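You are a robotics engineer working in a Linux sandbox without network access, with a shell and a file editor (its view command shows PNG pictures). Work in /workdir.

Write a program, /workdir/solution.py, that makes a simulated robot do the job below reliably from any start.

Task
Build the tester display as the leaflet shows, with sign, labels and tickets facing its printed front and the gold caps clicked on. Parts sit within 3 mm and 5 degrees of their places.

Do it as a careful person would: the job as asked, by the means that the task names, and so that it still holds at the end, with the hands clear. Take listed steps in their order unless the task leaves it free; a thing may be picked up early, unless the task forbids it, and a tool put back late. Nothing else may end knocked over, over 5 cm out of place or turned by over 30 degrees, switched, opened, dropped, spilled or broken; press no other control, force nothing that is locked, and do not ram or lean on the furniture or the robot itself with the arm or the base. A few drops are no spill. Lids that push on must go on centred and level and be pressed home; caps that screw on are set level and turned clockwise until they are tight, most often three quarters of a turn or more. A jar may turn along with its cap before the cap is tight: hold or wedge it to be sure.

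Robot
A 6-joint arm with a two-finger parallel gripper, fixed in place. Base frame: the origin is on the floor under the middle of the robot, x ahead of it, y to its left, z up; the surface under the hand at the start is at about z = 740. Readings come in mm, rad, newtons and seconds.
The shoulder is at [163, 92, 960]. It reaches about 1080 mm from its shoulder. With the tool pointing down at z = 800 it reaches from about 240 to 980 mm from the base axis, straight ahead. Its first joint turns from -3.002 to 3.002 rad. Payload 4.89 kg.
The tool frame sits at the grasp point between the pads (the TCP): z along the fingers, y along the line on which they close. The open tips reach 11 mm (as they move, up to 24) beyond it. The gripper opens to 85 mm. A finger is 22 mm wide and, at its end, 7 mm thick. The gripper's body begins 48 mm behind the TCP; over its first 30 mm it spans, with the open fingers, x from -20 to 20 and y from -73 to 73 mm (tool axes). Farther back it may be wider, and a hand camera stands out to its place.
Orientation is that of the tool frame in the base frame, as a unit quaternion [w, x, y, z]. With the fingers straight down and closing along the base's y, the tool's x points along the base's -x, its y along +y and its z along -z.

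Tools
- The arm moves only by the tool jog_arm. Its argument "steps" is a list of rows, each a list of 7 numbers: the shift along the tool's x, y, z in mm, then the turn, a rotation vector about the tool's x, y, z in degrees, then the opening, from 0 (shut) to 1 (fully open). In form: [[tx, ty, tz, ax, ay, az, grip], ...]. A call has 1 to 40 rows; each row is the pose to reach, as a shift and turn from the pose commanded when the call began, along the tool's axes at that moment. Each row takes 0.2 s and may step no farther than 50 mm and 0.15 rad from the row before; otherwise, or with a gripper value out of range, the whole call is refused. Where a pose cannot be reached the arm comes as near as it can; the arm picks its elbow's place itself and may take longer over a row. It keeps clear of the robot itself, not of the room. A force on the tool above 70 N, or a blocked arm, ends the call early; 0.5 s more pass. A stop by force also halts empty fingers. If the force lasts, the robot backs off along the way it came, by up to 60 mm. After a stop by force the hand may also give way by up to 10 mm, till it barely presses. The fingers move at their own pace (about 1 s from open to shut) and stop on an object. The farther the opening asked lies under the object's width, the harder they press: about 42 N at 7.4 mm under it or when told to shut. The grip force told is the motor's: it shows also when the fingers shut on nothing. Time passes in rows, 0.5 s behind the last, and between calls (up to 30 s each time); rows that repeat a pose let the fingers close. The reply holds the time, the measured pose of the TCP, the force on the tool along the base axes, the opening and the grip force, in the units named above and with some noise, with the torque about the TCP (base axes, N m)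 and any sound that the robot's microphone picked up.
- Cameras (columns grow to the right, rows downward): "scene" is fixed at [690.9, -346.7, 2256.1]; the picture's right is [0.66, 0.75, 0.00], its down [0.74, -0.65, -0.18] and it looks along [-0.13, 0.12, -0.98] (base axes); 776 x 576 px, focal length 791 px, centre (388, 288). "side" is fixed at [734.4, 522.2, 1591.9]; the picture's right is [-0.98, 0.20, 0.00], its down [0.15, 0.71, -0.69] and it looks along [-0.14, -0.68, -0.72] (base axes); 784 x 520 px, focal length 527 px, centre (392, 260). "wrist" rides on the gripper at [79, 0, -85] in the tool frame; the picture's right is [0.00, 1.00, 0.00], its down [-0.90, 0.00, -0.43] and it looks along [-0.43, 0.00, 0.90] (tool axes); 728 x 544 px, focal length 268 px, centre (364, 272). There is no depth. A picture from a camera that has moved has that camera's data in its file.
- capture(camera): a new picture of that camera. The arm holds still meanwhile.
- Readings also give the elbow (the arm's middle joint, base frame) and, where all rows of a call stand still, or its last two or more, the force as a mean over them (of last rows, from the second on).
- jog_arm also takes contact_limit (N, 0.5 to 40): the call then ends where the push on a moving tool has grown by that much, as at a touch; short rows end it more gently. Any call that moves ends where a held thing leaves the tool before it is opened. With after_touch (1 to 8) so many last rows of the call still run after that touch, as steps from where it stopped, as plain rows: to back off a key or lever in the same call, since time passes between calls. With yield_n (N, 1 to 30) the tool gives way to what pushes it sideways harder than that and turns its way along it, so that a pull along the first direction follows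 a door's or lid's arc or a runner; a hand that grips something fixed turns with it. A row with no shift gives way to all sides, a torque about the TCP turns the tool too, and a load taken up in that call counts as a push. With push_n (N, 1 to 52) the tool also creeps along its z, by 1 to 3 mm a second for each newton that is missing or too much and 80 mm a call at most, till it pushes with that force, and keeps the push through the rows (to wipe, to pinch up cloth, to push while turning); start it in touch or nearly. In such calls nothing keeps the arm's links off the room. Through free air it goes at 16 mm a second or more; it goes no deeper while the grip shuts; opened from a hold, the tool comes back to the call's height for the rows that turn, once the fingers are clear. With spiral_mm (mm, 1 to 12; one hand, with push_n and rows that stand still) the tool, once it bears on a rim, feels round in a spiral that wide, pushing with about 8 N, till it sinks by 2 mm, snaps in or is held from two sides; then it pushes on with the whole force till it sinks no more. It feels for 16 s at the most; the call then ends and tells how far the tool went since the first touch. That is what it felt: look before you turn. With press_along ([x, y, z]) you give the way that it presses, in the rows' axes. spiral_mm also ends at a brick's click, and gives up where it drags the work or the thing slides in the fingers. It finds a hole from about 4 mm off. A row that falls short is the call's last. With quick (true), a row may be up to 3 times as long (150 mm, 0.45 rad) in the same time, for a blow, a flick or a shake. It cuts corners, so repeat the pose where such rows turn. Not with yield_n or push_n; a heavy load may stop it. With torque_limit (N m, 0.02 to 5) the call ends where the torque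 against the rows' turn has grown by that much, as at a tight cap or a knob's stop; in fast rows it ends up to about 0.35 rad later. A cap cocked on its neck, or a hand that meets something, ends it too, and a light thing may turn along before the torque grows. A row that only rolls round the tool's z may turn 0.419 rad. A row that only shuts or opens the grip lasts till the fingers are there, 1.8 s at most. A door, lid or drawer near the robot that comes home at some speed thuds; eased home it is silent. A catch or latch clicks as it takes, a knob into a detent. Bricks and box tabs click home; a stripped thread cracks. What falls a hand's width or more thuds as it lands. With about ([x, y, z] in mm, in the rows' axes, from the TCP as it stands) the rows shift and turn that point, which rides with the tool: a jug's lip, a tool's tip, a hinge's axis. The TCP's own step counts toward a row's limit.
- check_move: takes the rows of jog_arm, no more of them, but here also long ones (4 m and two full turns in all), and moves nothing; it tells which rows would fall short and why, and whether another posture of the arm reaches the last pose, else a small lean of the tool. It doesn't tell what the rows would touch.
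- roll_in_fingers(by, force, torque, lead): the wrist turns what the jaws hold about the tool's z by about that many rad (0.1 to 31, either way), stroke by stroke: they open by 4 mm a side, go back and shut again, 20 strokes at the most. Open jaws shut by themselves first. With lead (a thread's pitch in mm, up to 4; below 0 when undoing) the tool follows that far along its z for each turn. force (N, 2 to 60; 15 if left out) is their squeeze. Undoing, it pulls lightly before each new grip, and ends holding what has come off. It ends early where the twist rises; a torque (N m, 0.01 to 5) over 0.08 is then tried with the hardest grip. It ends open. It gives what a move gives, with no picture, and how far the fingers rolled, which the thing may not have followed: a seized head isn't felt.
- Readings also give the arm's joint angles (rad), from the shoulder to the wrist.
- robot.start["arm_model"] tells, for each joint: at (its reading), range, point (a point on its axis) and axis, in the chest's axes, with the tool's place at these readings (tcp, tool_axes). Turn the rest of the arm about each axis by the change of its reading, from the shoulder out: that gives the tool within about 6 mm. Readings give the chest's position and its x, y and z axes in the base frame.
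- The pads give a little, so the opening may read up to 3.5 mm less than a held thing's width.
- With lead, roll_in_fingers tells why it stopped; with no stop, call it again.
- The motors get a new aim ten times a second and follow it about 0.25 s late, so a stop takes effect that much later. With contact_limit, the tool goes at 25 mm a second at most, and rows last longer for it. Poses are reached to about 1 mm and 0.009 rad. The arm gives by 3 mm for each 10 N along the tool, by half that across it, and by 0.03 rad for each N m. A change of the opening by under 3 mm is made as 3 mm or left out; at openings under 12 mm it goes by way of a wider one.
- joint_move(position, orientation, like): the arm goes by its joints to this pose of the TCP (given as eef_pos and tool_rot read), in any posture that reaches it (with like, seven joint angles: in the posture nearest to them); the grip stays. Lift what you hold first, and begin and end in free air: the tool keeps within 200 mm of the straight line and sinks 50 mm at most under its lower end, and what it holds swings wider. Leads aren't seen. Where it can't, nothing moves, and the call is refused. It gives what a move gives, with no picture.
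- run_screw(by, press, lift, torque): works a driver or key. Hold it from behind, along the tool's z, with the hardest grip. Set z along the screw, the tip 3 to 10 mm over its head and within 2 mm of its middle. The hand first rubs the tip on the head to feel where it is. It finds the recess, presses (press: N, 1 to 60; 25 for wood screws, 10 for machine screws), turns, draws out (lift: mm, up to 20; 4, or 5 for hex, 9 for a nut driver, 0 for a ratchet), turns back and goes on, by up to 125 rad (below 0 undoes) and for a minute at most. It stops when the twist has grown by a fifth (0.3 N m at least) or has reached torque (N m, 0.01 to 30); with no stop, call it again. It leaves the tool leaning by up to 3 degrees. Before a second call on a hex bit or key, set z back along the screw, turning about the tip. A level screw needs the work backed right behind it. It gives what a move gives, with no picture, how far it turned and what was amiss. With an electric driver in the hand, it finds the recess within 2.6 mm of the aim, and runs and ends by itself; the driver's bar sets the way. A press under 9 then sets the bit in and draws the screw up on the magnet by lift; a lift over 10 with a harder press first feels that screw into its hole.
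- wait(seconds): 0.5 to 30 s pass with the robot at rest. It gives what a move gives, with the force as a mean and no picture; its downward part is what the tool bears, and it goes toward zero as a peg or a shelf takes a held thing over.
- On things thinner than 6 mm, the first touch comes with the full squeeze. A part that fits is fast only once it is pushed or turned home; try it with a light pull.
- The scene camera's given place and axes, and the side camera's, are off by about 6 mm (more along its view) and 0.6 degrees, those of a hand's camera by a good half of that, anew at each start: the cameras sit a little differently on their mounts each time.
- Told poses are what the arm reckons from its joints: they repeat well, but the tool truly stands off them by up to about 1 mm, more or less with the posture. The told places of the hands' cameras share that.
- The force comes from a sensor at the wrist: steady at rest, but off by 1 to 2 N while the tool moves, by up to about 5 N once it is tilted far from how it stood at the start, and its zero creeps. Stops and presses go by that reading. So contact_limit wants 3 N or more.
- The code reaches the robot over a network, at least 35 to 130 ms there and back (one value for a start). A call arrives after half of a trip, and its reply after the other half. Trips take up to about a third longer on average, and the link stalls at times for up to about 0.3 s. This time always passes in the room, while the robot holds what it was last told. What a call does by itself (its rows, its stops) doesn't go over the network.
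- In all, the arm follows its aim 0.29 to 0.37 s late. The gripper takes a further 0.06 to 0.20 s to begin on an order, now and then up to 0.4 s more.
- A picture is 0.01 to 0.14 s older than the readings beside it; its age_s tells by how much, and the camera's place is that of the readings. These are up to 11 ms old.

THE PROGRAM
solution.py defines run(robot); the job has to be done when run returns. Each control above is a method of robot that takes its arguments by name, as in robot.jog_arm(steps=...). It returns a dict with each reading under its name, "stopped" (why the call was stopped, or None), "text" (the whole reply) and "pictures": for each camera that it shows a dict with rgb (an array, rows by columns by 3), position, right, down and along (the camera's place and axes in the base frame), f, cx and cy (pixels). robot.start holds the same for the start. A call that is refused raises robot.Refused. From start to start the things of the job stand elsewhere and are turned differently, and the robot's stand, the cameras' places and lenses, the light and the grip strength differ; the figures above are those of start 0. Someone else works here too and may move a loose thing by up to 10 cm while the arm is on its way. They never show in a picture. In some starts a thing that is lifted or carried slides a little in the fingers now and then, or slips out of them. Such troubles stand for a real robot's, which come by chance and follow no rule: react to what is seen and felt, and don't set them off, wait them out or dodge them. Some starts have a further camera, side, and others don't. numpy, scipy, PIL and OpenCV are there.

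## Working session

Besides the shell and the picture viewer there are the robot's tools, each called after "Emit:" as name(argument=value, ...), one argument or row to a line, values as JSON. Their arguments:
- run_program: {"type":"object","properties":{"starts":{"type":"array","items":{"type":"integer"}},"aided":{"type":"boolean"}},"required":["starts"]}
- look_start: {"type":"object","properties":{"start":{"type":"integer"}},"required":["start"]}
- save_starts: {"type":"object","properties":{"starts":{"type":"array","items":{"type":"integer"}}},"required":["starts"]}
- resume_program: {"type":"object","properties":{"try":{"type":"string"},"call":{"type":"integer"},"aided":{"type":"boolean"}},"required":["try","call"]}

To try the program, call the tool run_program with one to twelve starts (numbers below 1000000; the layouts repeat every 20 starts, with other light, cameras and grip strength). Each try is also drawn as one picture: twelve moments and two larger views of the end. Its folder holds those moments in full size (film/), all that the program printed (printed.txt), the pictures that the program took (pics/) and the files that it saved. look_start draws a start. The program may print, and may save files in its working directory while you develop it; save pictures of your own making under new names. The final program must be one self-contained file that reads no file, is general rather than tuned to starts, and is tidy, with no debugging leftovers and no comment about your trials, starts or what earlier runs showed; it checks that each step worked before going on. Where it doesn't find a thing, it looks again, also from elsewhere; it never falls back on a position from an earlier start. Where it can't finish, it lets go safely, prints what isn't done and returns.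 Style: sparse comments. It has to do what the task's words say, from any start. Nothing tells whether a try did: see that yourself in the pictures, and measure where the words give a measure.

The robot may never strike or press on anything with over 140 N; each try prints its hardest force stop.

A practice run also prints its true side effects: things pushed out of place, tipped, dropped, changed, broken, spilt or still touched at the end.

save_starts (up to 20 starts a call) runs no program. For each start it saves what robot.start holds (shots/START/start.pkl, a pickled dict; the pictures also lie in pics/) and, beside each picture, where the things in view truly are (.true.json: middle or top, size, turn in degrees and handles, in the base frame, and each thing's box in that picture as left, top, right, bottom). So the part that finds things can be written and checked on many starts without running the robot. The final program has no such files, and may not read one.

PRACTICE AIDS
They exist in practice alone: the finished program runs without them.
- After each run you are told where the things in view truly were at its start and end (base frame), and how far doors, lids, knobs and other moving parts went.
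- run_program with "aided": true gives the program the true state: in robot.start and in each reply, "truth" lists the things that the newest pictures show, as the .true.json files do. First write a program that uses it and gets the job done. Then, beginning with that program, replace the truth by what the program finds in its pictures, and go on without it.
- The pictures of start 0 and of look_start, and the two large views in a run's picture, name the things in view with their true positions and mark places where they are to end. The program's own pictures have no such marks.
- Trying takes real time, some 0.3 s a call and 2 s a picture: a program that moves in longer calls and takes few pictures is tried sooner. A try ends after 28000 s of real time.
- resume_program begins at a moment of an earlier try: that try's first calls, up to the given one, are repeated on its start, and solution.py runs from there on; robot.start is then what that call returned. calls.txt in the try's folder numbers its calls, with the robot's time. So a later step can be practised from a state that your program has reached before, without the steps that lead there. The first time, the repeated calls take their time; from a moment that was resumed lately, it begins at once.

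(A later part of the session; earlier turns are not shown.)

```bash
cd /workdir; sed -n 1,370p dev/p6.py
```

```text
# ---------------------------------------------------------------- building

SEARCH = [(0.0, 0.0)] + [(r * np.cos(a), r * np.sin(a)) for r, n in ((0.8, 6), (1.6, 10), (2.5, 12))
                         for a in np.arange(n) * 2 * np.pi / n]
STEEPEST = 62.0
PAD_SPOTS = ((11, 11), (7, 7), (4.5, 8), (3, 3), (1.7, 11), (1.35, 1.35))  # from a pad's end and lower side
SIGN_STAND = shift(y=-13.5)
UNSEEN, UNCLICKED = "isn't to be seen in its place", "hasn't clicked"


@dataclass
class Grasp:
    tool: np.ndarray            # the tool in the part's frame
    width: float
    opening: float
    cost: float = 0.0
    entry: np.ndarray = None    # the tool as its fingers begin to shut

    def __post_init__(self):
        self.entry = self.tool if self.entry is None else self.entry


@dataclass
class Goal:
    pose: np.ndarray
    depth: float = 0.0
    cost: float = 0.0
    spin: float = None  # for a part's own place: how it is turned there


def rise_over(part, pose, tool):
    """The way out that takes the finger tips over the part."""
    tips = apply(tool, tip_reach(0) * UP)
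    return float(np.clip(apply(pose, part.kind.shape.skin)[:, 2].max() - tips[2] + 12, 20, 80))


def grasps(part):
    """The ways to hold a part. A fallen one is taken aslant, with the corners of the pads if need be."""
    kind, margin = part.kind, part.kind.margins[0]
    for lean, (index, (x, height, inset)), (yaw, width) in itertools.product(
            kind.leans, enumerate(kind.grips), kind.widths.items()):
        tool = shift(x, 0, height) @ pointing_down(yaw, lean) @ shift(z=inset - tip_reach(width))
        yield Grasp(tool, width, width + margin, (lean < 0) / 2 + index / 2)
    for index, (centre, widths) in enumerate(kind.pinches if tilt(part.pose) > 6 else ()):
        for (yaw, width), lean in itertools.product(widths.items(), np.arange(-180, 180, 7.5)):
            pinch = centre @ pointing_down(yaw, lean)
            side, across, along = (part.pose @ pinch)[2, :3]
            if -along >= np.cos(np.radians(STEEPEST)) and abs(across) < (0.3 if kind.round else 0.6):
                for inset, aside in PAD_SPOTS:
                    tool = pinch @ shift(np.sign(side) * (11 - aside), 0, inset - tip_reach(width))
                    if gap(apply(tool, hand_points(round(width + 4))), kind.shape.bulk, 1) >= 1:
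                        cost = index + (11 - inset) / 4 + (11 - aside) / 10
                        yield Grasp(tool, width, width + min(margin, 14), cost)
    if kind is SIGN and part.fallen:
        yield from scoops(np.sign(part.pose[2, 1]))


def scoops(back_up):
    """Grasps of the lying sign in which one finger reaches under its top edge."""
    for yaw, x, roll, opening in itertools.product((90, -90), (0, 25, -25, 50, -50), (20, 35, 45, 55), (31, 21)):
        sine, cosine = np.sin(np.radians(roll)), np.cos(np.radians(roll))
        inset = min(25, (opening / 2 - 3 - 1.5 * cosine) / sine)
        depth = inset * cosine - 1.5 * sine
        top, hand = shift(x, 0, SIGN.shape.height), pointing_down(yaw) @ shift(z=-tip_reach(3))
        yield Grasp(top @ shift(z=-depth) @ hand, 3, opening, 4 + abs(x) / 20 + 60 / depth,
                    top @ shift(z=-inset) @ turn(x=-back_up * roll) @ hand)


class Planner(Surveyor):
    """Chooses how to take a part and where to take it."""

    def target(self, part):
        """Where a part belongs, going by the parts that take it."""
        if not part.hosts:
            return self.base @ part.place
        seats = np.tile(part.place[:3, 3] + part.depth * UP, (len(part.hosts), 1))
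        if len(seats) == 2:
            seats[:, 0] = [host.place[0, 3] for host in part.hosts]
        moved = np.array([apply(inv(self.base) @ host.pose @ inv(host.place), seat)
                          for host, seat in zip(part.hosts, seats)])
        across = moved[-1] - moved[0]
        return (self.base @ shift(*(moved - seats).mean(0)) @ part.place
                @ turn(z=np.degrees(np.arctan2(across[1], across[0]))))

    def awkwardness(self, tool, width, opening, rise, solids):
        """How tight it is for the hand to come to this pose and to leave it; inf if it can't."""
        stations = [shift(*h * way_out(tool)) @ tool for h in np.linspace(0, rise, 2 + int(rise / 22))]
        if not all(map(self.arm.reaches, (stations[0], stations[-1]))):
            return np.inf
        if gap(apply(tool, hand_points(round(width))), self.grounds(), 0) < -0.8:
            return np.inf
        room = 9.0
        for station in stations:
            room = self.clearance(station, opening, solids, room)
            if room < 1.2:
                return np.inf
        return 30 / room - 30 / 9 + 150 * max(0, self.arm.posture(stations[-1]).stretch - 0.95)

    def ease(self, pose, choice, solids):
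        """The cost of the handiest of some grasps on a part in a pose."""
        lowest = np.inf
        options = [(grasp.cost + slant(pose @ grasp.entry) / 16, grasp) for grasp in choice
                   if slant(pose @ grasp.entry) < STEEPEST]
        for cost, grasp in sorted(options, key=lambda option: option[0]):
            if cost < lowest:
                lowest = min(lowest, cost + self.awkwardness(pose @ grasp.entry, grasp.width, grasp.opening, 25, solids))
        return lowest

    def plan(self, part, goals, choice=None):
        """The handiest grasp that is clear both at the part and at one of the goals, with that goal."""
        held = part is self.held
        choice = choice or ([Grasp(inv(self.hold), self.grasp.width, 0)] if held else list(grasps(part)))
        solids, known = self.obstacles(part, BASE) + [BASE.solids[0].at(raised(self.base, -2))], {}
        first = part.pose @ np.array([grasp.entry for grasp in choice])
        last = np.array([goal.pose for goal in goals])[:, None] @ np.array([grasp.tool for grasp in choice])
        costs = np.degrees(np.arccos(np.clip(-last[..., :3, 1] @ self.base[:3, 0], -1, 1))) / 90
        costs += [grasp.cost for grasp in choice]
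        costs += [[goal.cost + norm(untwist(inv(part.pose) @ goal.pose)[3:]) / 200] for goal in goals]
        for ends in [last] if held else [first, last]:
            angles = slant(ends)
            costs += np.where(angles > STEEPEST, np.inf, angles / 16 + (angles / 40) ** 2)
            costs += 6 * ends[..., 2, 1] ** 2

        def tightness(pose, tool, width, opening, least):
            key = (np.rint(tool * 20).astype(int).tobytes(), width, opening)
            if key not in known:
                known[key] = self.awkwardness(tool, width, opening, max(least, rise_over(part, pose, tool)), solids)
            return known[key]

        best, lowest = None, np.inf
        for i, j in zip(*np.unravel_index(np.argsort(costs, None), costs.shape)):
            goal, grasp, cost = goals[i], choice[j], costs[i, j]
            if cost >= lowest:
                break
            if not held:
                cost += tightness(part.pose, first[j], grasp.width, grasp.opening, 0)
            if cost < lowest:
                tool = raised(last[i, j], min(goal.depth / 2, 4) * part.fallen)
                cost += tightness(goal.pose, tool, grasp.width, grasp.width + part.kind.margins[1], goal.depth + 18)
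            if cost < lowest:
                best, lowest = (grasp, goal), cost
        if best: dbg("plan", part.name, "width", best[0].width, "slants", slant(part.pose @ best[0].entry), slant(best[1].pose @ best[0].tool), "yaw", yaw_and_swing(inv(self.base) @ best[1].pose @ best[0].tool)[0], "goal", best[1].spin, untwist(inv(self.mat) @ best[1].pose).round(), lowest)  #dbg
        else: dbg("no plan", part.name, len(goals))  #dbg
        return best

    def free_spots(self, part):
        """Places on the mat with room to set a part down, the roomiest first."""
        x, y = grid_of(np.array(MAT_SIZE) / 2 - 45, 20)
        points = apply(self.mat, np.c_[x.ravel(), y.ravel(), np.full(x.size, 10)])
        room = np.min([solid.distance(points) for solid in self.obstacles(part)], axis=0)
        worth = np.minimum(room, 75) - 0.03 * norm(points - part.pose[:3, 3], axis=1) - 0.05 * y.ravel()
        worth[room < norm(part.kind.shape.skin[:, :2], axis=1).max() * (0.3 if part.kind is SHELF else 1) + 6] = -np.inf
        found = []
        while len(found) < 5 and worth.max() > -np.inf:
            found.append(points[worth.argmax()])
            worth[norm(points - found[-1], axis=1) < 50] = -np.inf
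        return [standing(point - 10 * UP, heading(self.base)) for point in found]

    def ledges(self, sign):
        """Where the fallen sign can lie on the base with room for a finger under its top edge."""
        back_up, solids, goals = np.sign(sign.pose[2, 1]), self.obstacles(sign), []
        lying = shift(z=1.5) @ turn(x=90) @ turn(z=90 - 90 * back_up) @ shift(z=20 - SIGN.shape.height)
        sides = (0, BASE.size[1]), (90, BASE.size[0]), (-90, BASE.size[0])
        for (yaw, across), along in itertools.product(sides, range(-60, 61, 20)):
            pose = self.base @ turn(z=yaw) @ shift(along, -across / 2) @ lying
            goals.append(Goal(pose, 0, self.ease(pose, scoops(back_up), solids) + abs(along) / 30))
        return goals

    def beds(self, part, spots):
        """Where a fallen part can lie on the mat, the cheaper the more room there is to stand it up."""
        shape, up, solids = part.kind.shape, part.pose[2, :3], self.obstacles(part)
        upper = np.degrees(np.arctan2(up[0], -up[1])) * part.kind.round
        sides = [turn(x=-90) @ turn(z=spin - upper) @ shift(*-shape.middle) for spin in (0, 90, 180, 270)]
        heights = [-apply(side, shape.skin)[:, 2].min() for side in sides]
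        sides = [raised(side, height) for side, height in zip(sides, heights)
                 if height < 1.2 * min(heights) and side[2, :3] @ up > -0.3 + 0.6 * (abs(up[2]) < 0.5)]
        goals = []
        for spot, yaw in itertools.product(spots, range(-180, 180, 30)):
            bed = spot @ turn(z=yaw)
            tools = [bed @ shift(0, shape.height / 3, 12) @ pointing_down(*hand) @ shift(z=-tip_reach(40))
                     for hand in ((0, -35), (180, 45))]
            cost = 40 + sum(min(12, self.awkwardness(tool, 40, 60, 30, solids)) for tool in tools)
            goals += [Goal(bed @ side, 0, cost) for side in sides]
        return goals

    def resting_places(self, part):
        """Where a part can wait: in its rack, upright on the mat or, if it has fallen, lying more handily."""
        kind, spots = part.kind, self.free_spots(part)
        goals = self.beds(part, spots) if part.fallen else []
        if kind is SIGN and part.fallen:
            goals += self.ledges(part)
        if part.home is not None:
            goals += [Goal(part.home @ turn(z=spin), kind.rack[2] - RACK_FLOOR, spin / 90) for spin in (0, 180)]
        for (rank, spot), yaw in itertools.product(enumerate(spots), range(-180, 180, 30)):
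            cost = 4 + rank + abs(yaw) / (100 if part.fallen else 15)
            goals.append(Goal(spot @ turn(z=yaw), 0, cost + 20 * (kind in (SIGN, TICKET))))
        racks, others = self.racks(), self.things(part, BASE)
        base = [BASE.solids[0].at(self.base)]
        return [goal for goal in goals if gap(skin := apply(goal.pose, kind.shape.skin), others, 1) >= 1
                and (goal.depth or gap(skin, others + racks, 4) >= 4 and gap(skin + 5 * UP, base, 4) >= 4)]

    def next_move(self, part):
        """A grasp and a goal: the part's own place or, failing that, one from which it is handier to take."""
        found, choice = None, list(grasps(part))
        if part.kind is SIGN and tilt(part.pose) > 8:
            found = self.plan(part, [Goal(self.base @ SIGN_STAND, spin=0)], choice)
        elif not (part.fallen and part.kind.round):
            found = self.plan(part, [Goal(self.target(part) @ turn(z=spin), part.depth, spin=spin)
                                     for spin in part.kind.spins], choice)
        goals = [] if found else self.resting_places(part)
        return self.plan(part, goals, choice) if goals else found

    def fingertips_at(self, part, point, stroke=np.zeros(3)):
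        """The handiest pose in which the shut finger tips come down to a point and can make a stroke."""
        solids, options = self.obstacles(part, BASE) + [BASE.solids[0].at(raised(self.base, -2))], []
        for lean, yaw in itertools.product(range(0, 51, 10), range(-180, 180, 30)):
            tool = frame((self.base @ pointing_down(yaw, lean))[:3, :3])
            tool = shift(*point - apply(tool, (10 * (lean > 0), 0, tip_reach(0)))) @ tool
            cost = max(self.awkwardness(shift(*share * stroke) @ tool, 0, 0, 25, solids) for share in (0, 0.5, 1))
            if gap(apply(raised(tool, 4), hand_points(0)), part.solids(), 1) >= 1:
                options.append((cost + lean / 8 + abs(yaw) / 200, tool))
        cost, tool = min(options, key=lambda option: option[0], default=(np.inf, None))
        if cost == np.inf:
            raise NoWay(f"the hand can't get at the {part.name}")
        return tool

    def nudges(self, part):
        """Strokes that bring a part into the open, the best first: from where, by how much, whether on its top."""
        shape, solids, options = part.kind.shape, self.obstacles(part), []
        middle, skin = apply(part.pose, shape.middle), apply(part.pose, shape.skin)
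        fence = solids + [block(2000, 200, -99, 99, 0, -MAT_SIZE[1] / 2 - 100).at(self.mat)]
        choice = [grasp for grasp in grasps(part) if slant(part.pose @ grasp.entry) < 25][::1 + 2 * part.kind.round]

        def outside(way, distance):
            points = middle + np.arange(0, shape.radius + 20, 0.5)[:, None] * way
            return points[np.argmax(shape.distance(apply(inv(part.pose), points)) > distance)]

        for angle, length in itertools.product(range(0, 360, 20), (20, 50)):
            way = turn(z=angle)[:3, 0]
            rooms = [gap(skin + share * length * way + 2.5 * UP, fence, 25) for share in (0, 0.3, 0.65, 1)]
            if min(rooms) > min(rooms[0], 2) - 0.7:
                cost = min(20, self.ease(shift(*length * way) @ part.pose, choice, solids)) - rooms[-1] / 5
                cost += self.rng.uniform(0, 3)
                options.append((cost, np.r_[outside(-way, 17)[:2], skin[:, 2].min() + 1], (length + 6) * way, False))
                rolls = part.kind.round and part.fallen and abs(way @ part.pose[:3, 2]) < 0.5
                if rolls or skin[:, 2].min() > self.mat[2, 3] + 3:
                    options.append((cost + 2, outside(UP, 0), length * way, True))
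        return [option[1:] for option in sorted(options, key=lambda option: option[0])]


class Builder(Planner):
    """Takes the parts one by one, seats them, checks them, and puts right what has gone wrong."""

    def __init__(self, robot):
        super().__init__(robot)
        self.grasp = None
        self.upset = False

    def approach(self, part, choose):
        """Brings the hand over a part and makes sure of where that is. Returns choose's grasp and goal."""
        arm = self.arm
        for _ in range(4):
            found = choose(part)
            if found is None:
                return None
            grasp, before = found[0], part.pose
            if abs(arm.opening - grasp.opening) > 3:
                arm.grip(grasp.opening)
            tool = before @ grasp.entry
            over = shift(*rise_over(part, before, tool) * way_out(tool)) @ tool
            views = []
            if part.kind in (SIGN, TICKET) and not part.fallen:
                self.travel(self.within_reach(shift(*15 * UP - 60 * self.base[:3, 1]) @ over))
                views.append(self.look())
            self.travel(over)
            views.append(self.look())
            pose, share = self.refit(part, before, views, 5)
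            dbg("hover", untwist(inv(before) @ pose), share)  #dbg
            if share < (0.45 if part.doubted else part.kind.plain):
                part.doubted = True
                part.lose()
                raise Trouble(f"the {part.name} isn't where it was")
            part.pose = self.facing(part, pose, views)
            change = untwist(inv(before) @ part.pose)
            if part.kind in (POT, TESTER): dbg("facing", change[5])  #dbg
            if norm(change[:3]) < 4 and norm(change[3:]) < 7:
                self.mind_neighbours(part, views)
                return found
        raise Trouble(f"the {part.name} doesn't stand still")

    def mind_neighbours(self, part, views):
        for other in self.standing_about(part):
            if not other.done and other.kind is not CUP and norm((other.pose - part.pose)[:2, 3]) < 170:
                share = colour_share(other, other.pose, views, self.things(other) + self.racks())
                dbg("neighbour", other.name, share, level=1 + (share > 0.4))  #dbg
                if share < 0.1 and not other.doubted:
                    other.doubted = True
                    raise Trouble(f"the {other.name} isn't where it was")

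    def close_on(self, part, grasp):
        arm, tool = self.arm, part.pose @ grasp.entry
        out, rise = way_out(tool), rise_over(part, part.pose, tool)
        over, short = shift(*rise * out) @ tool, 0.0
        arm.settle(shift(*(rise - 8) * out) @ tool)
        flat = gap(apply(tool, hand_points(round(grasp.width))), self.grounds(), 1) < 1
        if arm.advance(-(rise - 8 + 5 * flat) * out, 6, 2 if flat else 5):
            growth = (tip_reach(grasp.opening) - tip_reach(grasp.width)) * tool[2, 2]
            short = (arm.pose - tool)[:3, 3] @ out + (growth if flat else 0.5)
            dbg("touched", short, flat, growth, arm.reply["force"])  #dbg
            if short > 3:
                arm.glide(over)
                raise Trouble(f"the fingers met something at the {part.name}")
        arm.settle(shift(*short * out) @ tool)
        error = untwist(inv(arm.pose) @ tool) * (1, 0, 1, 0, 1, 0)
        arm.grip(grasp.width - part.kind.squeeze)
        dbg("gripped", arm.width, arm.reply["force"], untwist(inv(tool) @ arm.pose))  #dbg
        widest = grasp.width + 1.5 if grasp.entry is grasp.tool else grasp.opening - 3
        if not max(1.2, grasp.width - 4.5) < arm.width < widest:
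            arm.grip(grasp.opening)
            arm.glide(over)
            raise Trouble(f"the fingers missed the {part.name}")
        self.held, self.hold, self.grasp = part, twist(error) @ inv(grasp.tool), grasp

    def lift(self):
        arm, low = self.arm, self.arm.aim
        way = 36 * way_out(low) if self.grasp.entry is self.grasp.tool else 80 * UP
        try:
            arm.glide(shift(*way) @ low, 10)
        except Trouble:
            if arm.holds():
                arm.advance((low - arm.aim)[:3, 3], 3)
                self.let_go(self.held.pose)
            raise

    def let_go(self, pose):
        arm, part = self.arm, self.held
        part.pose, self.held = pose, None
        arm.grip(max(arm.width, self.grasp.width) + part.kind.margins[1])
        out = way_out(arm.aim)
        rise = rise_over(part, pose, arm.pose) + max(0.0, (arm.pose - arm.aim)[:3, 3] @ out)
        arm.glide(shift(*rise * out) @ arm.aim, 10)

    def feel_hold(self, view):
        """Updates how the part sits in the fingers. Tells by how much it has slid."""
        part, before = self.held, view.tool @ self.hold
        shape, tips = part.kind.shape, tip_reach(self.arm.width)
        up, across = way_out(view.tool), view.tool[:3, 1]
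        axes = frame(np.c_[np.cross(across, up), across, up], apply(view.tool, (tips - 10) * UP))
        pads = apply(view.tool, spots((-10, 0, 10), [0], tips - np.arange(1, 37, 5)))
        swing = 0.4 if slant(view.tool) < 25 or part.kind is SIGN else 2.0

        def tried(penalty, drop, span, loose):
            pose, share = fit(shape, shift(*-drop * up) @ before, [view], span, loose, axes)
            share *= shape.distance(apply(inv(pose), pads)).min() < 0
            return share * min(1.0, 0.5 + colour_share(part, pose, [view])) - penalty, share, pose

        found = [tried(0, 0, np.zeros(6), (0.6, 0.4, 0.6, 0.4, swing, 0.4))]
        found += [tried(0.05 + abs(drop) / 400, drop, (0, 0, 4, 0, 0, 0), (0.6, 0.4, 4, 0.4, swing, 0.4))
                  for drop in (-4, 4, 12, 20, 28)]
        found.append(tried(0.3 / (1 + swing / 2), 0, (6, 0, 12, 0, 6 + 6 * swing, 0), (9, 0.4, 9, 0.4, 15, 0.4)))
        _, share, pose = max(found, key=lambda f: f[0])
        dbg("in hand", untwist(inv(axes) @ pose @ inv(before) @ axes), [f[0] for f in found], self.arm.width)  #dbg
        if share < 0.35 or not -4.5 < self.arm.width - self.grasp.width < 2.5:
            raise Trouble(f"the {part.name} isn't in the fingers as it should be")
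        self.hold, part.pose = inv(view.tool) @ pose, pose
        change = untwist(inv(before) @ pose)
        return max(norm(change[:3]), norm(change[3:5]))

    def regrip_sign(self):
        """Stands the held sign on the base, where it levels itself, and takes hold of it anew."""
```

```bash
cd /workdir; sed -n 370,730p dev/p6.py
```

```text
        """Stands the held sign on the base, where it levels itself, and takes hold of it anew."""
        arm, sign, stand, old = self.arm, self.held, self.base @ SIGN_STAND, self.grasp
        self.travel(raised(stand @ old.tool, 55))
        arm.advance(-70 * UP, 7, 3)
        dbg("sign stands", self.height_over(stand), arm.reply["force"], arm.reply["moment"])  #dbg
        sign.pose = stand
        choice = [grasp for grasp in grasps(sign) if grasp.tool[:3, 1] @ old.tool[:3, 1] > 0]
        found = self.plan(sign, [Goal(self.target(sign), sign.depth)], choice)
        self.grasp = found[0] if found else choice[0]
        arm.grip(13)
        arm.settle(stand @ self.grasp.tool)
        arm.grip(0)
        view = self.look()
        pose, share = fit(SIGN.shape, stand, [view], (7, 0, 0, 0, 0, 0), (7, 0.6, 0.4, 0.6, 0.2, 0.4),
                          stand @ shift(z=65))
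        dbg("regripped", untwist(inv(stand) @ pose), share, arm.width)  #dbg
        self.hold = inv(view.tool) @ pose
        self.lift()

    def seen_in_place(self, part, views, span=0.0):
        tipping = {POST: 2.6, SUPPORT: 2.0}.get(part.kind, 0)
        loose = [0.3 + span] * 2 + [0.5 + span] + [0.5 + tipping] * 2 + [0 if part.kind.round else 1]
        hiding = self.held.solids() if self.held else []
        sunk = 0 if part.kind in (SIGN, CAP, SHELF) else part.depth + 0.5
        return fit(part.kind.shape, part.pose, views, (span, span, span, tipping, tipping, 0), loose,
                   blockers=self.things(part) + hiding, floor=part.pose[2, 3] + sunk if sunk else -np.inf)

    def line_up(self, part, spin, doubt):
        """Holds the part over its place and looks at both. Returns the place."""
        aside = shift(y=-60, z=12) if part.kind is SIGN else shift()
        for _ in range(3):
            self.travel(raised(self.target(part) @ aside @ turn(z=spin) @ inv(self.hold), part.depth + 18))
            view = self.look()
            slid = self.feel_hold(view)
            if part.kind.round:
                angle = untwist(inv(part.pose) @ self.facing(part, part.pose, [view]))[5]
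                if part.kind in (POT, TESTER): dbg("in hand facing", angle)  #dbg
                self.hold = self.hold @ turn(z=angle * (abs(angle) < 20))
            self.follow_base([view])
            for host in part.hosts:
                pose, share = self.seen_in_place(host, [view], 1.0 * (host.kind is SHELF))
                dbg("host", host.name, untwist(inv(self.base @ host.place) @ pose), share, level=1 + (not doubt))  #dbg
                host.pose = pose if share > 0.5 and (doubt or host.kind is SHELF) else self.base @ host.place
            target = self.target(part) @ turn(z=spin)
            if slid < 3:
                return target
            if part.kind is SIGN:
                self.regrip_sign()
            elif not self.plan(part, [Goal(target, part.depth)]):
                break
        raise Trouble(f"the {part.name} has slid in the fingers")

    def height_over(self, target):
        return (self.arm.pose @ self.hold)[2, 3] - target[2, 3]

    def seat(self, target, depth, offsets):
        """Lowers the held part into a hole, trying beside it where it meets the rim."""
        arm, kind, rim = self.arm, self.held.kind, depth
        above = raised(target @ inv(self.hold), rim + 3)
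        arm.glide(raised(above, max(0.0, (arm.aim - above)[2, 3])))
        if arm.advance((above - arm.aim)[:3, 3], 4):
            offsets = ()
        for dx, dy in offsets:
            arm.settle(raised(target @ shift(dx, dy) @ inv(self.hold), rim + 3))
            arm.advance(-(depth + 10) * UP, 4, 1.5 if kind.squeeze < 5 else 3)
            sunk = rim - self.height_over(target)
            dbg("descent", (dx, dy), depth - sunk, arm.reply["force"], arm.reply.get("heard"))  #dbg
            if 2.5 < sunk < depth - 1.2 and kind is not CAP:
                arm.advance(-(depth - sunk + 6) * UP, 10, 2)
                sunk = rim - self.height_over(target)
                dbg("push", depth - sunk, arm.reply["force"])  #dbg
            if sunk > max(3.5, depth - 6):
                return True
            arm.glide(raised(arm.aim, max(0.0, sunk) + 3), 10)
            rim -= sunk * (abs(sunk) < 2.5)
        arm.glide(raised(arm.aim, 15), 10)
        return False

    def seat_sign(self, sign, target):
        """Dips one tab into its groove, leans that post aside a little, and swings the other tab in."""
        arm = self.arm

        def tipped(x, z, angle):
            return target @ shift(x, 0, sign.depth + z) @ turn(y=-angle) @ inv(self.hold)

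        arm.glide(raised(arm.aim, 24))
        arm.glide(tipped(0, 42, 0))
        arm.settle(tipped(2.3, 40, 6))
        arm.jog([arm.aim] * 3)
        free = np.array(arm.reply["moment"])
        for pose in (tipped(2.3, 1.7, 6), tipped(-2.5, 1.7, 6), tipped(-1.9, -9, 0), tipped(0, -14, 0)):
            stopped = arm.jog(between(arm.aim, pose, 4, 1), contact_limit=4)
            torque = (arm.reply["moment"] - free) @ target[:3, 1]
            dbg("sign entry", bool(stopped), self.height_over(target), arm.reply["force"], torque)  #dbg
            if stopped or abs(torque) > 0.16:
                break
        else:
            arm.advance((raised(self.base @ sign.place @ inv(self.hold), -9) - arm.aim)[:3, 3], 7)
            dbg("sign down", self.height_over(target), arm.reply["force"])  #dbg
            if self.height_over(target) < 8:
                return True
        arm.glide(raised(arm.aim, sign.depth + 45 - self.height_over(target)), 10)
        return False

    def install(self, part, spin):
        """Puts the held part in its place."""
        self.arm.snapped = False
        for attempt, offsets in enumerate((SEARCH[:7], SEARCH[:17], SEARCH)):
            if part.kind is SIGN and (attempt or tilt(part.pose) > 8):
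                self.regrip_sign()
            target = self.line_up(part, spin, attempt > 0)
            dbg_state(self, "inspected " + part.name)  #dbg
            if self.seat_sign(part, target) if part.kind is SIGN else self.seat(target, part.depth, offsets):
                break
        else:
            raise Trouble(f"the {part.name} doesn't go in")
        if part.kind is CAP and not self.arm.snapped:
            self.arm.advance(-14 * UP, 24, 2)
            dbg("click", self.arm.reply.get("heard"), self.arm.reply["force"])  #dbg
        part.done, part.clicked = True, self.arm.snapped
        self.let_go(target @ turn(z=-spin))

    def set_down(self, goal):
        """Puts the held part in its rack or on the mat. Tells whether it did."""
        arm = self.arm
        self.travel(raised(goal.pose @ inv(self.hold), goal.depth + 20))
        with contextlib.suppress(Trouble):
            self.feel_hold(self.look())
        if goal.depth:
            if not self.seat(goal.pose, goal.depth, SEARCH[:17]):
                return False
        else:
            arm.glide(raised(goal.pose @ inv(self.hold), 20))
            arm.advance(-34 * UP, 3, 3)
        dbg("set down", self.height_over(goal.pose))  #dbg
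        self.let_go(goal.pose)
        return True

    def put_away(self):
        """Sets down what the fingers hold, wherever that can be done."""
        goals = self.resting_places(self.held)
        while goals and (found := self.plan(self.held, goals)):
            if self.set_down(found[1]):
                return
            goals = [goal for goal in goals if not goal.depth]
        self.arm.advance(-300 * UP, 3, 8)
        self.let_go(self.arm.pose @ self.hold)

    def nudge(self, part):
        """Pushes or rolls a part that the fingers can't get round into the open, with their shut tips."""
        arm = self.arm
        for point, stroke, on_top in self.nudges(part):
            with contextlib.suppress(NoWay):
                tool = self.fingertips_at(part, point, stroke)
                break
        else:
            raise Trouble(f"the hand can't get at the {part.name}")
        dbg("nudge", apply(inv(self.mat), point), stroke @ self.mat[:3, :3], on_top, slant(tool))  #dbg
        arm.grip(0)
        self.travel(raised(tool, 22))
        touched = arm.advance(-25 * UP, 3, 3)
        if on_top:
            arm.press(4, stroke)
        else:
            arm.settle(raised(arm.pose, 0.6 * touched))
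            arm.advance(stroke, 7)
            arm.glide(shift(*25 * UP - 3 * unit(stroke)) @ arm.aim, 10)
        part.pose = shift(*stroke) @ part.pose

    def move(self, part):
        """Takes a part to its place, or a step nearer to that."""
        found = self.approach(part, self.next_move)
        if found is None:
            self.nudge(part)
        else:
            grasp, goal = found
            self.close_on(part, grasp)
            self.lift()
            if goal.spin is not None:
                return self.install(part, goal.spin)
            if not self.set_down(goal):
                self.put_away()
        pose, share = self.look_closely(part, apply(part.pose, part.kind.shape.middle))
        if share > 0.6:
            part.pose = pose
        else:
            part.lose()

    def press_cap(self, cap):
        """Presses a cap home from above with the shut finger tips."""
        arm = self.arm
        on_top = self.fingertips_at(cap, apply(cap.pose, CAP.shape.height * UP))
        self.travel(raised(on_top, 22))
        arm.grip(0)
        arm.snapped = False
        for force in (32, 50):
            if not cap.clicked:
                arm.settle(raised(on_top, 6))
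                arm.advance(-12 * UP, 4, 3)
                arm.press(force)
                cap.clicked = arm.snapped
                dbg("top press", force, cap.clicked, untwist(inv(on_top) @ arm.pose))  #dbg

    def straighten(self, sign):
        """Takes hold of the seated sign and brings it, and the posts with it, back to the middle."""
        place = self.base @ sign.place
        found = self.approach(sign, lambda part: self.plan(part, [Goal(place)]))
        if found:
            self.close_on(sign, found[0])
            try:
                self.arm.settle(raised(place, (sign.pose - place)[2, 3]) @ inv(self.hold))
            finally:
                self.let_go(place)
            for part in self.parts:
                if part.done and part.kind in (POST, CAP):
                    part.pose = self.base @ part.place

    def fault(self, part, views, enough=0.45):
        """What the views show to be wrong with a seated part, or None."""
        pose, share = self.seen_in_place(part, views, 1.5)
        if share < enough:
            dbg("UNSEEN", part.name, share)  #dbg
            return UNSEEN
        part.pose = self.facing(part, pose, views)
        off = inv(self.base @ part.place) @ part.pose
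        dbg("SEEN", part.name, untwist(off), share, len(views))  #dbg
        if part.kind is CAP and not part.clicked:
            return UNCLICKED
        if norm(apply(off, part.kind.shape.middle) - part.kind.shape.middle) > 2.4 or tilt(off) > 3.5:
            return "isn't quite in its place"
        if part.kind.spins is not ANY_WAY and min(abs(wrap(heading(off) - s)) for s in part.kind.spins) > 3:
            return "doesn't face the front"
        return None

    def examine(self, part):
        """A seated part's fault, going by a glance or, if that leaves a doubt, by views from three sides."""
        if part.kind is not SIGN:
            fault = self.fault(part, [self.look()], part.kind.plain + 0.05)
            if fault in (None, UNCLICKED):
                return fault
        middle = apply(part.pose, part.kind.shape.middle)
        views = self.look_from([(middle, 130 + part.kind.shape.radius, yaw, 35) for yaw in (-45, 0, 45)])
        self.follow_base(views)
        return self.fault(part, views)

    def mend(self, part, fault):
        sign = self.part_of(SIGN)
        pinned = any(other.done and (part in other.hosts or other.kind is CAP and part is sign)
                     for other in self.parts)
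        if fault is UNCLICKED:
            self.press_cap(part)
        elif part.kind in (POST, SIGN, CAP) and sign.done and fault is not UNSEEN:
            self.straighten(sign)
        elif not pinned and not part.clicked:
            part.done = False
            if fault is UNSEEN:
                part.lose()

    def free_hand(self):
        arm = self.arm
        if self.held and arm.holds():
            return self.put_away()
        if self.held:
            part, self.held = self.held, None
            part.lose(arm.pose @ self.hold)
        clear = raised(arm.aim, 45)
        if arm.reaches(clear):
            arm.advance(45 * way_out(arm.aim), 10, 15)

    def see_to(self, part):
        """Works at a part until it sits in its place and looks right, as far as that can be done."""
        mended = unfound = 0
        for _ in range(20):
            try:
                if self.upset or part.pose is None:
                    self.free_hand()
                    self.arm.grip(FULL_OPENING)
                    self.survey_again()
                    self.upset = False
                self.arm.jog([self.arm.aim])  #dbg
                dbg_state(self, "before " + part.name)  #dbg
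                unfound = (unfound + 1) * (part.pose is None)
                if unfound == 4:
                    break
                if unfound:
                    raise Trouble(f"the {part.name} isn't to be found")
                if not part.done:
                    self.move(part)
                    continue
                part.flaw = self.examine(part)
                if part.flaw is None or mended == 2:
                    return
                print(f"The {part.name} {part.flaw}.")
                mended += 1
                self.mend(part, part.flaw)
            except Trouble as trouble:
                dbg("TROUBLE", trouble)  #dbg
                print(f"At the {part.name}: {str(trouble)[:70]}.")
                self.upset = True
        raise Trouble(f"the {part.name} can't be put in its place")

    def front_views(self):
        stations = [(-110, 20, 60, 230, -30, 35), (0, 71, 170, 260, 0, 35), (0, -20, 40, 230, 0, 40),
                    (110, 20, 60, 230, 30, 35), (0, 0, 60, 330, 0, 15)]
        views = self.look_from([(apply(self.base, s[:3]), *s[3:]) for s in stations])
        self.follow_base(views)
        return views

    def build(self):
        if "resume" in _S: _load(self, _S["resume"])  #dbg
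        for attempts_left in (2, 1, 0):
            if self.surveyed: break  #dbg
            try:
                self.survey()
                break
            except Trouble:
                if not attempts_left:
                    raise
        for part in self.parts:
            if part.done: continue  #dbg
            self.see_to(part)
        self.arm.grip(FULL_OPENING)
        for _ in range(2):
            views = self.front_views()
            doubtful = [part for part in self.parts if self.fault(part, views)]
            for part in doubtful:
                self.see_to(part)
            if not doubtful:
                break

    def finish(self):
        """Lets go safely, takes the hand clear, and tells what isn't done."""
        if self.base is not None:
            with contextlib.suppress(Trouble):
                self.free_hand()
            with contextlib.suppress(Trouble):
                self.arm.grip(FULL_OPENING)
                clear = self.vantage(self.base[:3, 3], 420, 0, 20)
                if clear is not None:
                    self.travel(clear)
        wanting = [f"the {part.name} {part.flaw if part.done else 'is not in its place'}"
                   for part in self.parts if part.flaw or not part.done]
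        print("Not done: " + "; ".join(wanting) + "." if wanting else "The display is built.")


def run(robot):
    builder = Builder(robot)
    _S["builder"] = builder  #dbg
    try:
        builder.build()
    except Trouble as trouble:
        print(f"Stopped: {trouble}.")
    finally:
        builder.finish()
```

```bash
cd /workdir; cat dev/ed.py; cat dev/h.py; cat dev/plans.py; cat dev/np_t.py; cat dev/search_t.py; cat dev/log.sh; cat dev/sets.json | head -c 1500
```

```text
def sub(f,*pairs):
    s=open(f).read()
    for a,b in pairs:
        assert s.count(a)==1,(f,a,s.count(a))
        s=s.replace(a,b)
    open(f,'w').write(s)
def span(f,a,b,new):
    s=open(f).read(); i=s.index(a); j=s.index(b,i); open(f,'w').write(s[:i]+new+s[j:])
"""offline harness: exec(open('dev/h.py').read())"""
import sys,glob,pickle,os,json,time
sys.path.insert(0,'/workdir/dev')
from mont import mont
exec(''.join(open(f).read() for f in sorted(glob.glob('/workdir/dev/p[1-9].py')))+open('/workdir/dev/tail.py').read())
LEVEL=1
def dbg(*a,level=1):
    if level<=LEVEL: print(' '.join(_fmt(x) for x in a))
def dbg_view(v): pass
def dbg_state(*a,**k): pass
def rundir(n):
    n,_,s=str(n).partition('/'); return glob.glob(f'/workdir/runs/{int(n):03d}_'+(f'start{s}' if s else '*'))[0]
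def load_view(f):
    d=pickle.load(open(f,'rb')); v=View.__new__(View); v.__dict__.update(d); v.rgb=np.float32(v.rgb)
    v.blockers=[Solid(-h,h,r,p) for h,r,p in d['blockers']]; v.n=int(os.path.basename(f)[:4]); return v
def views_of(n,lo=0,hi=9999): return [load_view(f) for f in sorted(glob.glob(rundir(n)+'/views/*.pkl')) if lo<=int(os.path.basename(f)[:4])<=hi]
def view_at(n,k): return load_view(rundir(n)+f'/views/{k:04d}.pkl')
class _R: pass
def bench_of(n,name='survey',k=0):
    d=pickle.load(open(sorted(glob.glob(rundir(n)+f'/states/*{name}*.pkl'))[k],'rb')); r=_R(); r.start=d['start']; r.Refused=KeyError
    b=globals().get('Builder',Bench)(r); _load(b,d); b.P={p.name:p for p in b.parts}; return b
def u8(v): return np.clip(v.rgb,0,255).astype(np.uint8)
def overlay(v,shape,pose,size=70,s=3,**h):
    t=Trace(v,shape,pose,1,**h); H,W=v.rgb.shape[:2]
    if size:
        c=np.median(t.pixels,0).astype(int) if len(t.pixels) else np.array([364,272]); c=np.clip(c,size,[W-size,H-size]); o=c-size
        a=u8(v)[o[1]:o[1]+2*size,o[0]:o[0]+2*size]
    else: a=u8(v); o=np.zeros(2)
    a=cv2.resize(a,None,fx=s,fy=s,interpolation=cv2.INTER_CUBIC)
    for p in ((t.pixels-o+.5)*s-.5).round().astype(int): cv2.circle(a,tuple(map(int,p)),0 if size else 1,(255,0,0),-1)
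    return a
def truth0(s):
    out={}
    for f in glob.glob(f'/workdir/shots/{s%20}/pics/*.true.json'):
        for t in json.load(open(f))['things']: out[(t['name'],tuple(t['centre']))]=t
    return list(out.values())

TN={POST:'grooved post',SIGN:'header sign',SUPPORT:'shelf support',SHELF:'display shelf'}
def tname(p): return TN.get(p.kind) or {TESTER:p.colour+' tester',POT:p.colour+' cream pot',TICKET:p.colour+' name ticket'}.get(p.kind)
def compare(b,T):
    out=[]
    for p in b.parts:
        if p.pose is None: out.append(p.name+' MISSING'); continue
        c=[t for t in T if t['name']==tname(p)]
        if not c: continue
        m=apply(p.pose,(0,0,c[0]['size'][2]/2)); t=min(c,key=lambda t:norm(m-t['centre']))
        e=m-t['centre']; y=wrap(heading(p.pose)-t['yaw'],180 if len(p.kind.spins)==2 else 360)
        out.append(f"{p.name} {norm(e[:2]):.1f}/{e[2]:.1f}/{y:.0f}"+('!!' if norm(e)>2 or abs(y)>3 else ''))
    return '; '.join(out)
exec(open('dev/h.py').read())
keys=sys.argv[1:]
for key in keys:
    b=bench_of(key,'before_left_post'); out=[]; t0=time.time(); LEVEL=0
    arm=b.arm; n=[0]
    def follow(poses): arm.aim=poses[-1]; n[0]+=len(poses)
    arm.follow=follow
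    for p in b.parts:
        t=time.time(); f=b.next_move(p); t=time.time()-t
        if not f: out.append(p.name+' NONE'); continue
        g,goal=f; tool=p.pose@g.tool
        note=''.join(w[0] for w in p.name.split())+f":{slant(goal.pose@g.tool):.0f}/{yaw_and_swing(inv(b.base)@goal.pose@g.tool)[0]:.0f}"+('' if goal.spin is not None else ' SPOT')+(f' ({t:.0f}s)' if t>2 else '')
        try:
            arm.width=arm.opening=g.width+p.kind.margins[0]
            b.travel(shift(*g.rise(p,p.pose)*way_out(tool))@tool)
            b.held,b.hold=p,inv(g.tool); arm.aim=raised(tool,36); arm.width=g.width
            b.travel(raised(goal.pose@(shift(y=-60,z=12) if p.kind is SIGN else shift())@g.tool,goal.depth+18))
        except Trouble as e: note+=' NOWAY'
        b.held=None; p.pose=b.base@p.place; p.done=True; arm.aim=raised(goal.pose@g.tool,g.rise(p,goal.pose))
        if p.kind is CAP:
            try: note+=f' press{slant(b.fingertips_on(p,apply(p.pose,23.4*UP))):.0f}'
            except Trouble: note+=' NOPRESS'
        out.append(note)
    print(key,' '.join(out),f'{time.time()-t0:.0f}s rows{n[0]}')
exec(open('dev/h.py').read())
A=sys.argv[1:] or ['19/5:201:right_cap','19/3:642:pink_tester','19/1:1812:green_ticket','19/3:1753:brown_ticket','19/3:1816:brown_ticket']
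for a in A:
    r,n,name=a.split(':'); b=bench_of(r,f'{int(n):04d}_before'); p=b.P[name.replace('_',' ')]
    print('==',a,untwist(inv(b.mat)@p.pose),'tilt',round(tilt(p.pose)))
    for k in range(4):
        t=time.time(); f=b.next_move(p); print(f'  {time.time()-t:.0f}s')
        if not f:
            for pt,st,top in b.nudges(p):
                try: tool=b.fingertips_at(p,pt,st); break
                except NoWay: pass
            else: print('  STUCK'); break
            print('  nudge',apply(inv(b.mat),pt).round(),(st@b.mat[:3,:3]).round(),top,round(slant(tool)),f'{time.time()-t:.0f}s'); p.pose=shift(*st)@p.pose
        elif f[1].spin is not None: break
        else: p.pose=f[1].pose
"""search_t.py run/start name [k] : replay a saved search"""
exec(open('dev/h.py').read())
LEVEL=int(os.environ.get('L',1)); rows=[]
for arg in sys.argv[1:]:
    r,name,k=(arg+':0').split(':')[:3]; k=int(k)
    st=sorted(glob.glob(rundir(r)+f'/states/*searched_{name}*')); n=int(os.path.basename(st[k])[:4])
    b=bench_of(r,'searched_'+name,k); p=b.P[name.replace('_',' ')]; p.pose=None
    V=views_of(r,n-int(os.environ.get('BACK',28)),n); m=b.extra.get('close',5); close=V[-m:]
    far=[v for v in V if v.camera[2,3]-b.mat[2,3]>385 and v not in close][-7:]
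    if b.leaflet is None:
        v0=views_of(r,0,40)[:9]
        for v in v0: v.camera=v.told@b.error
        b.leaflet=find_leaflet(v0,b.mat)
    seen=[]
    def lr(mid,d): seen.append(mid); return close if norm(mid-b.extra['middle'])<90 else []
    b.look_round=lr
    t=time.time(); pose,sh=b.search(p,far); print('==',arg,f'{time.time()-t:.0f}s share {sh:.2f}')
    if pose is None: continue
    tf=rundir(r)+f'/truth/{n:04d}.pkl'
    if os.path.exists(tf) and tname(p):
        T=[t for t in pickle.load(open(tf,'rb')) if t['name']==tname(p)]
        if T:
            mid=apply(pose,(0,0,p.kind.shape.height/2)); t=min(T,key=lambda t:norm(mid-t['centre'])); print('   err',mid-t['centre'],'tilt',round(tilt(pose)),t['tilt'])
    S=int(p.kind.shape.radius*1.6+12)
    rows.append(np.hstack([cv2.resize(overlay(v,p.kind.shape,pose,S,max(2,150//S)),(300,300)) for v in (close*2)[:5]]))
if rows: cv2.imwrite('/tmp/a.png',np.vstack(rows)[...,::-1])
#!/bin/bash
# log.sh rundir-glob [from-pattern] : compact level-1 log
for d in /workdir/runs/$1*; do echo "== $(basename $d)"; grep -v '^2 ' $d/dbg.txt | sed -n "/${2:-plan}/,\$p" | sed 's/^1 \(#[0-9]*\) t=[0-9]* c=[0-9]*/\1/; s/  */ /g; s/\[ /[/g; s/ \]/]/g; s/-0\. /0 /g; s/ 0\. / 0 /g' | cut -c1-${W:-170}; done
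{"true":"18/0:71 18/21:395 18/7:232 18/7:605 19/1:69 19/1:156 19/1:1408 19/1:1627 19/1:1811 19/2:120 19/3:117 19/3:300 19/3:641 19/3:1752 19/3:1815 19/4:118 19/4:274 19/5:200 19/5:554 19/5:840 19/5:1701 19/6:115 19/6:147 19/5:230",
"false":"19/1:618 19/1:673 19/1:837 19/5:282 19/5:390 19/5:1419 19/5:1430 19/5:1491 19/5:1500 19/5:1803 19/5:1850 19/4:88"}
```

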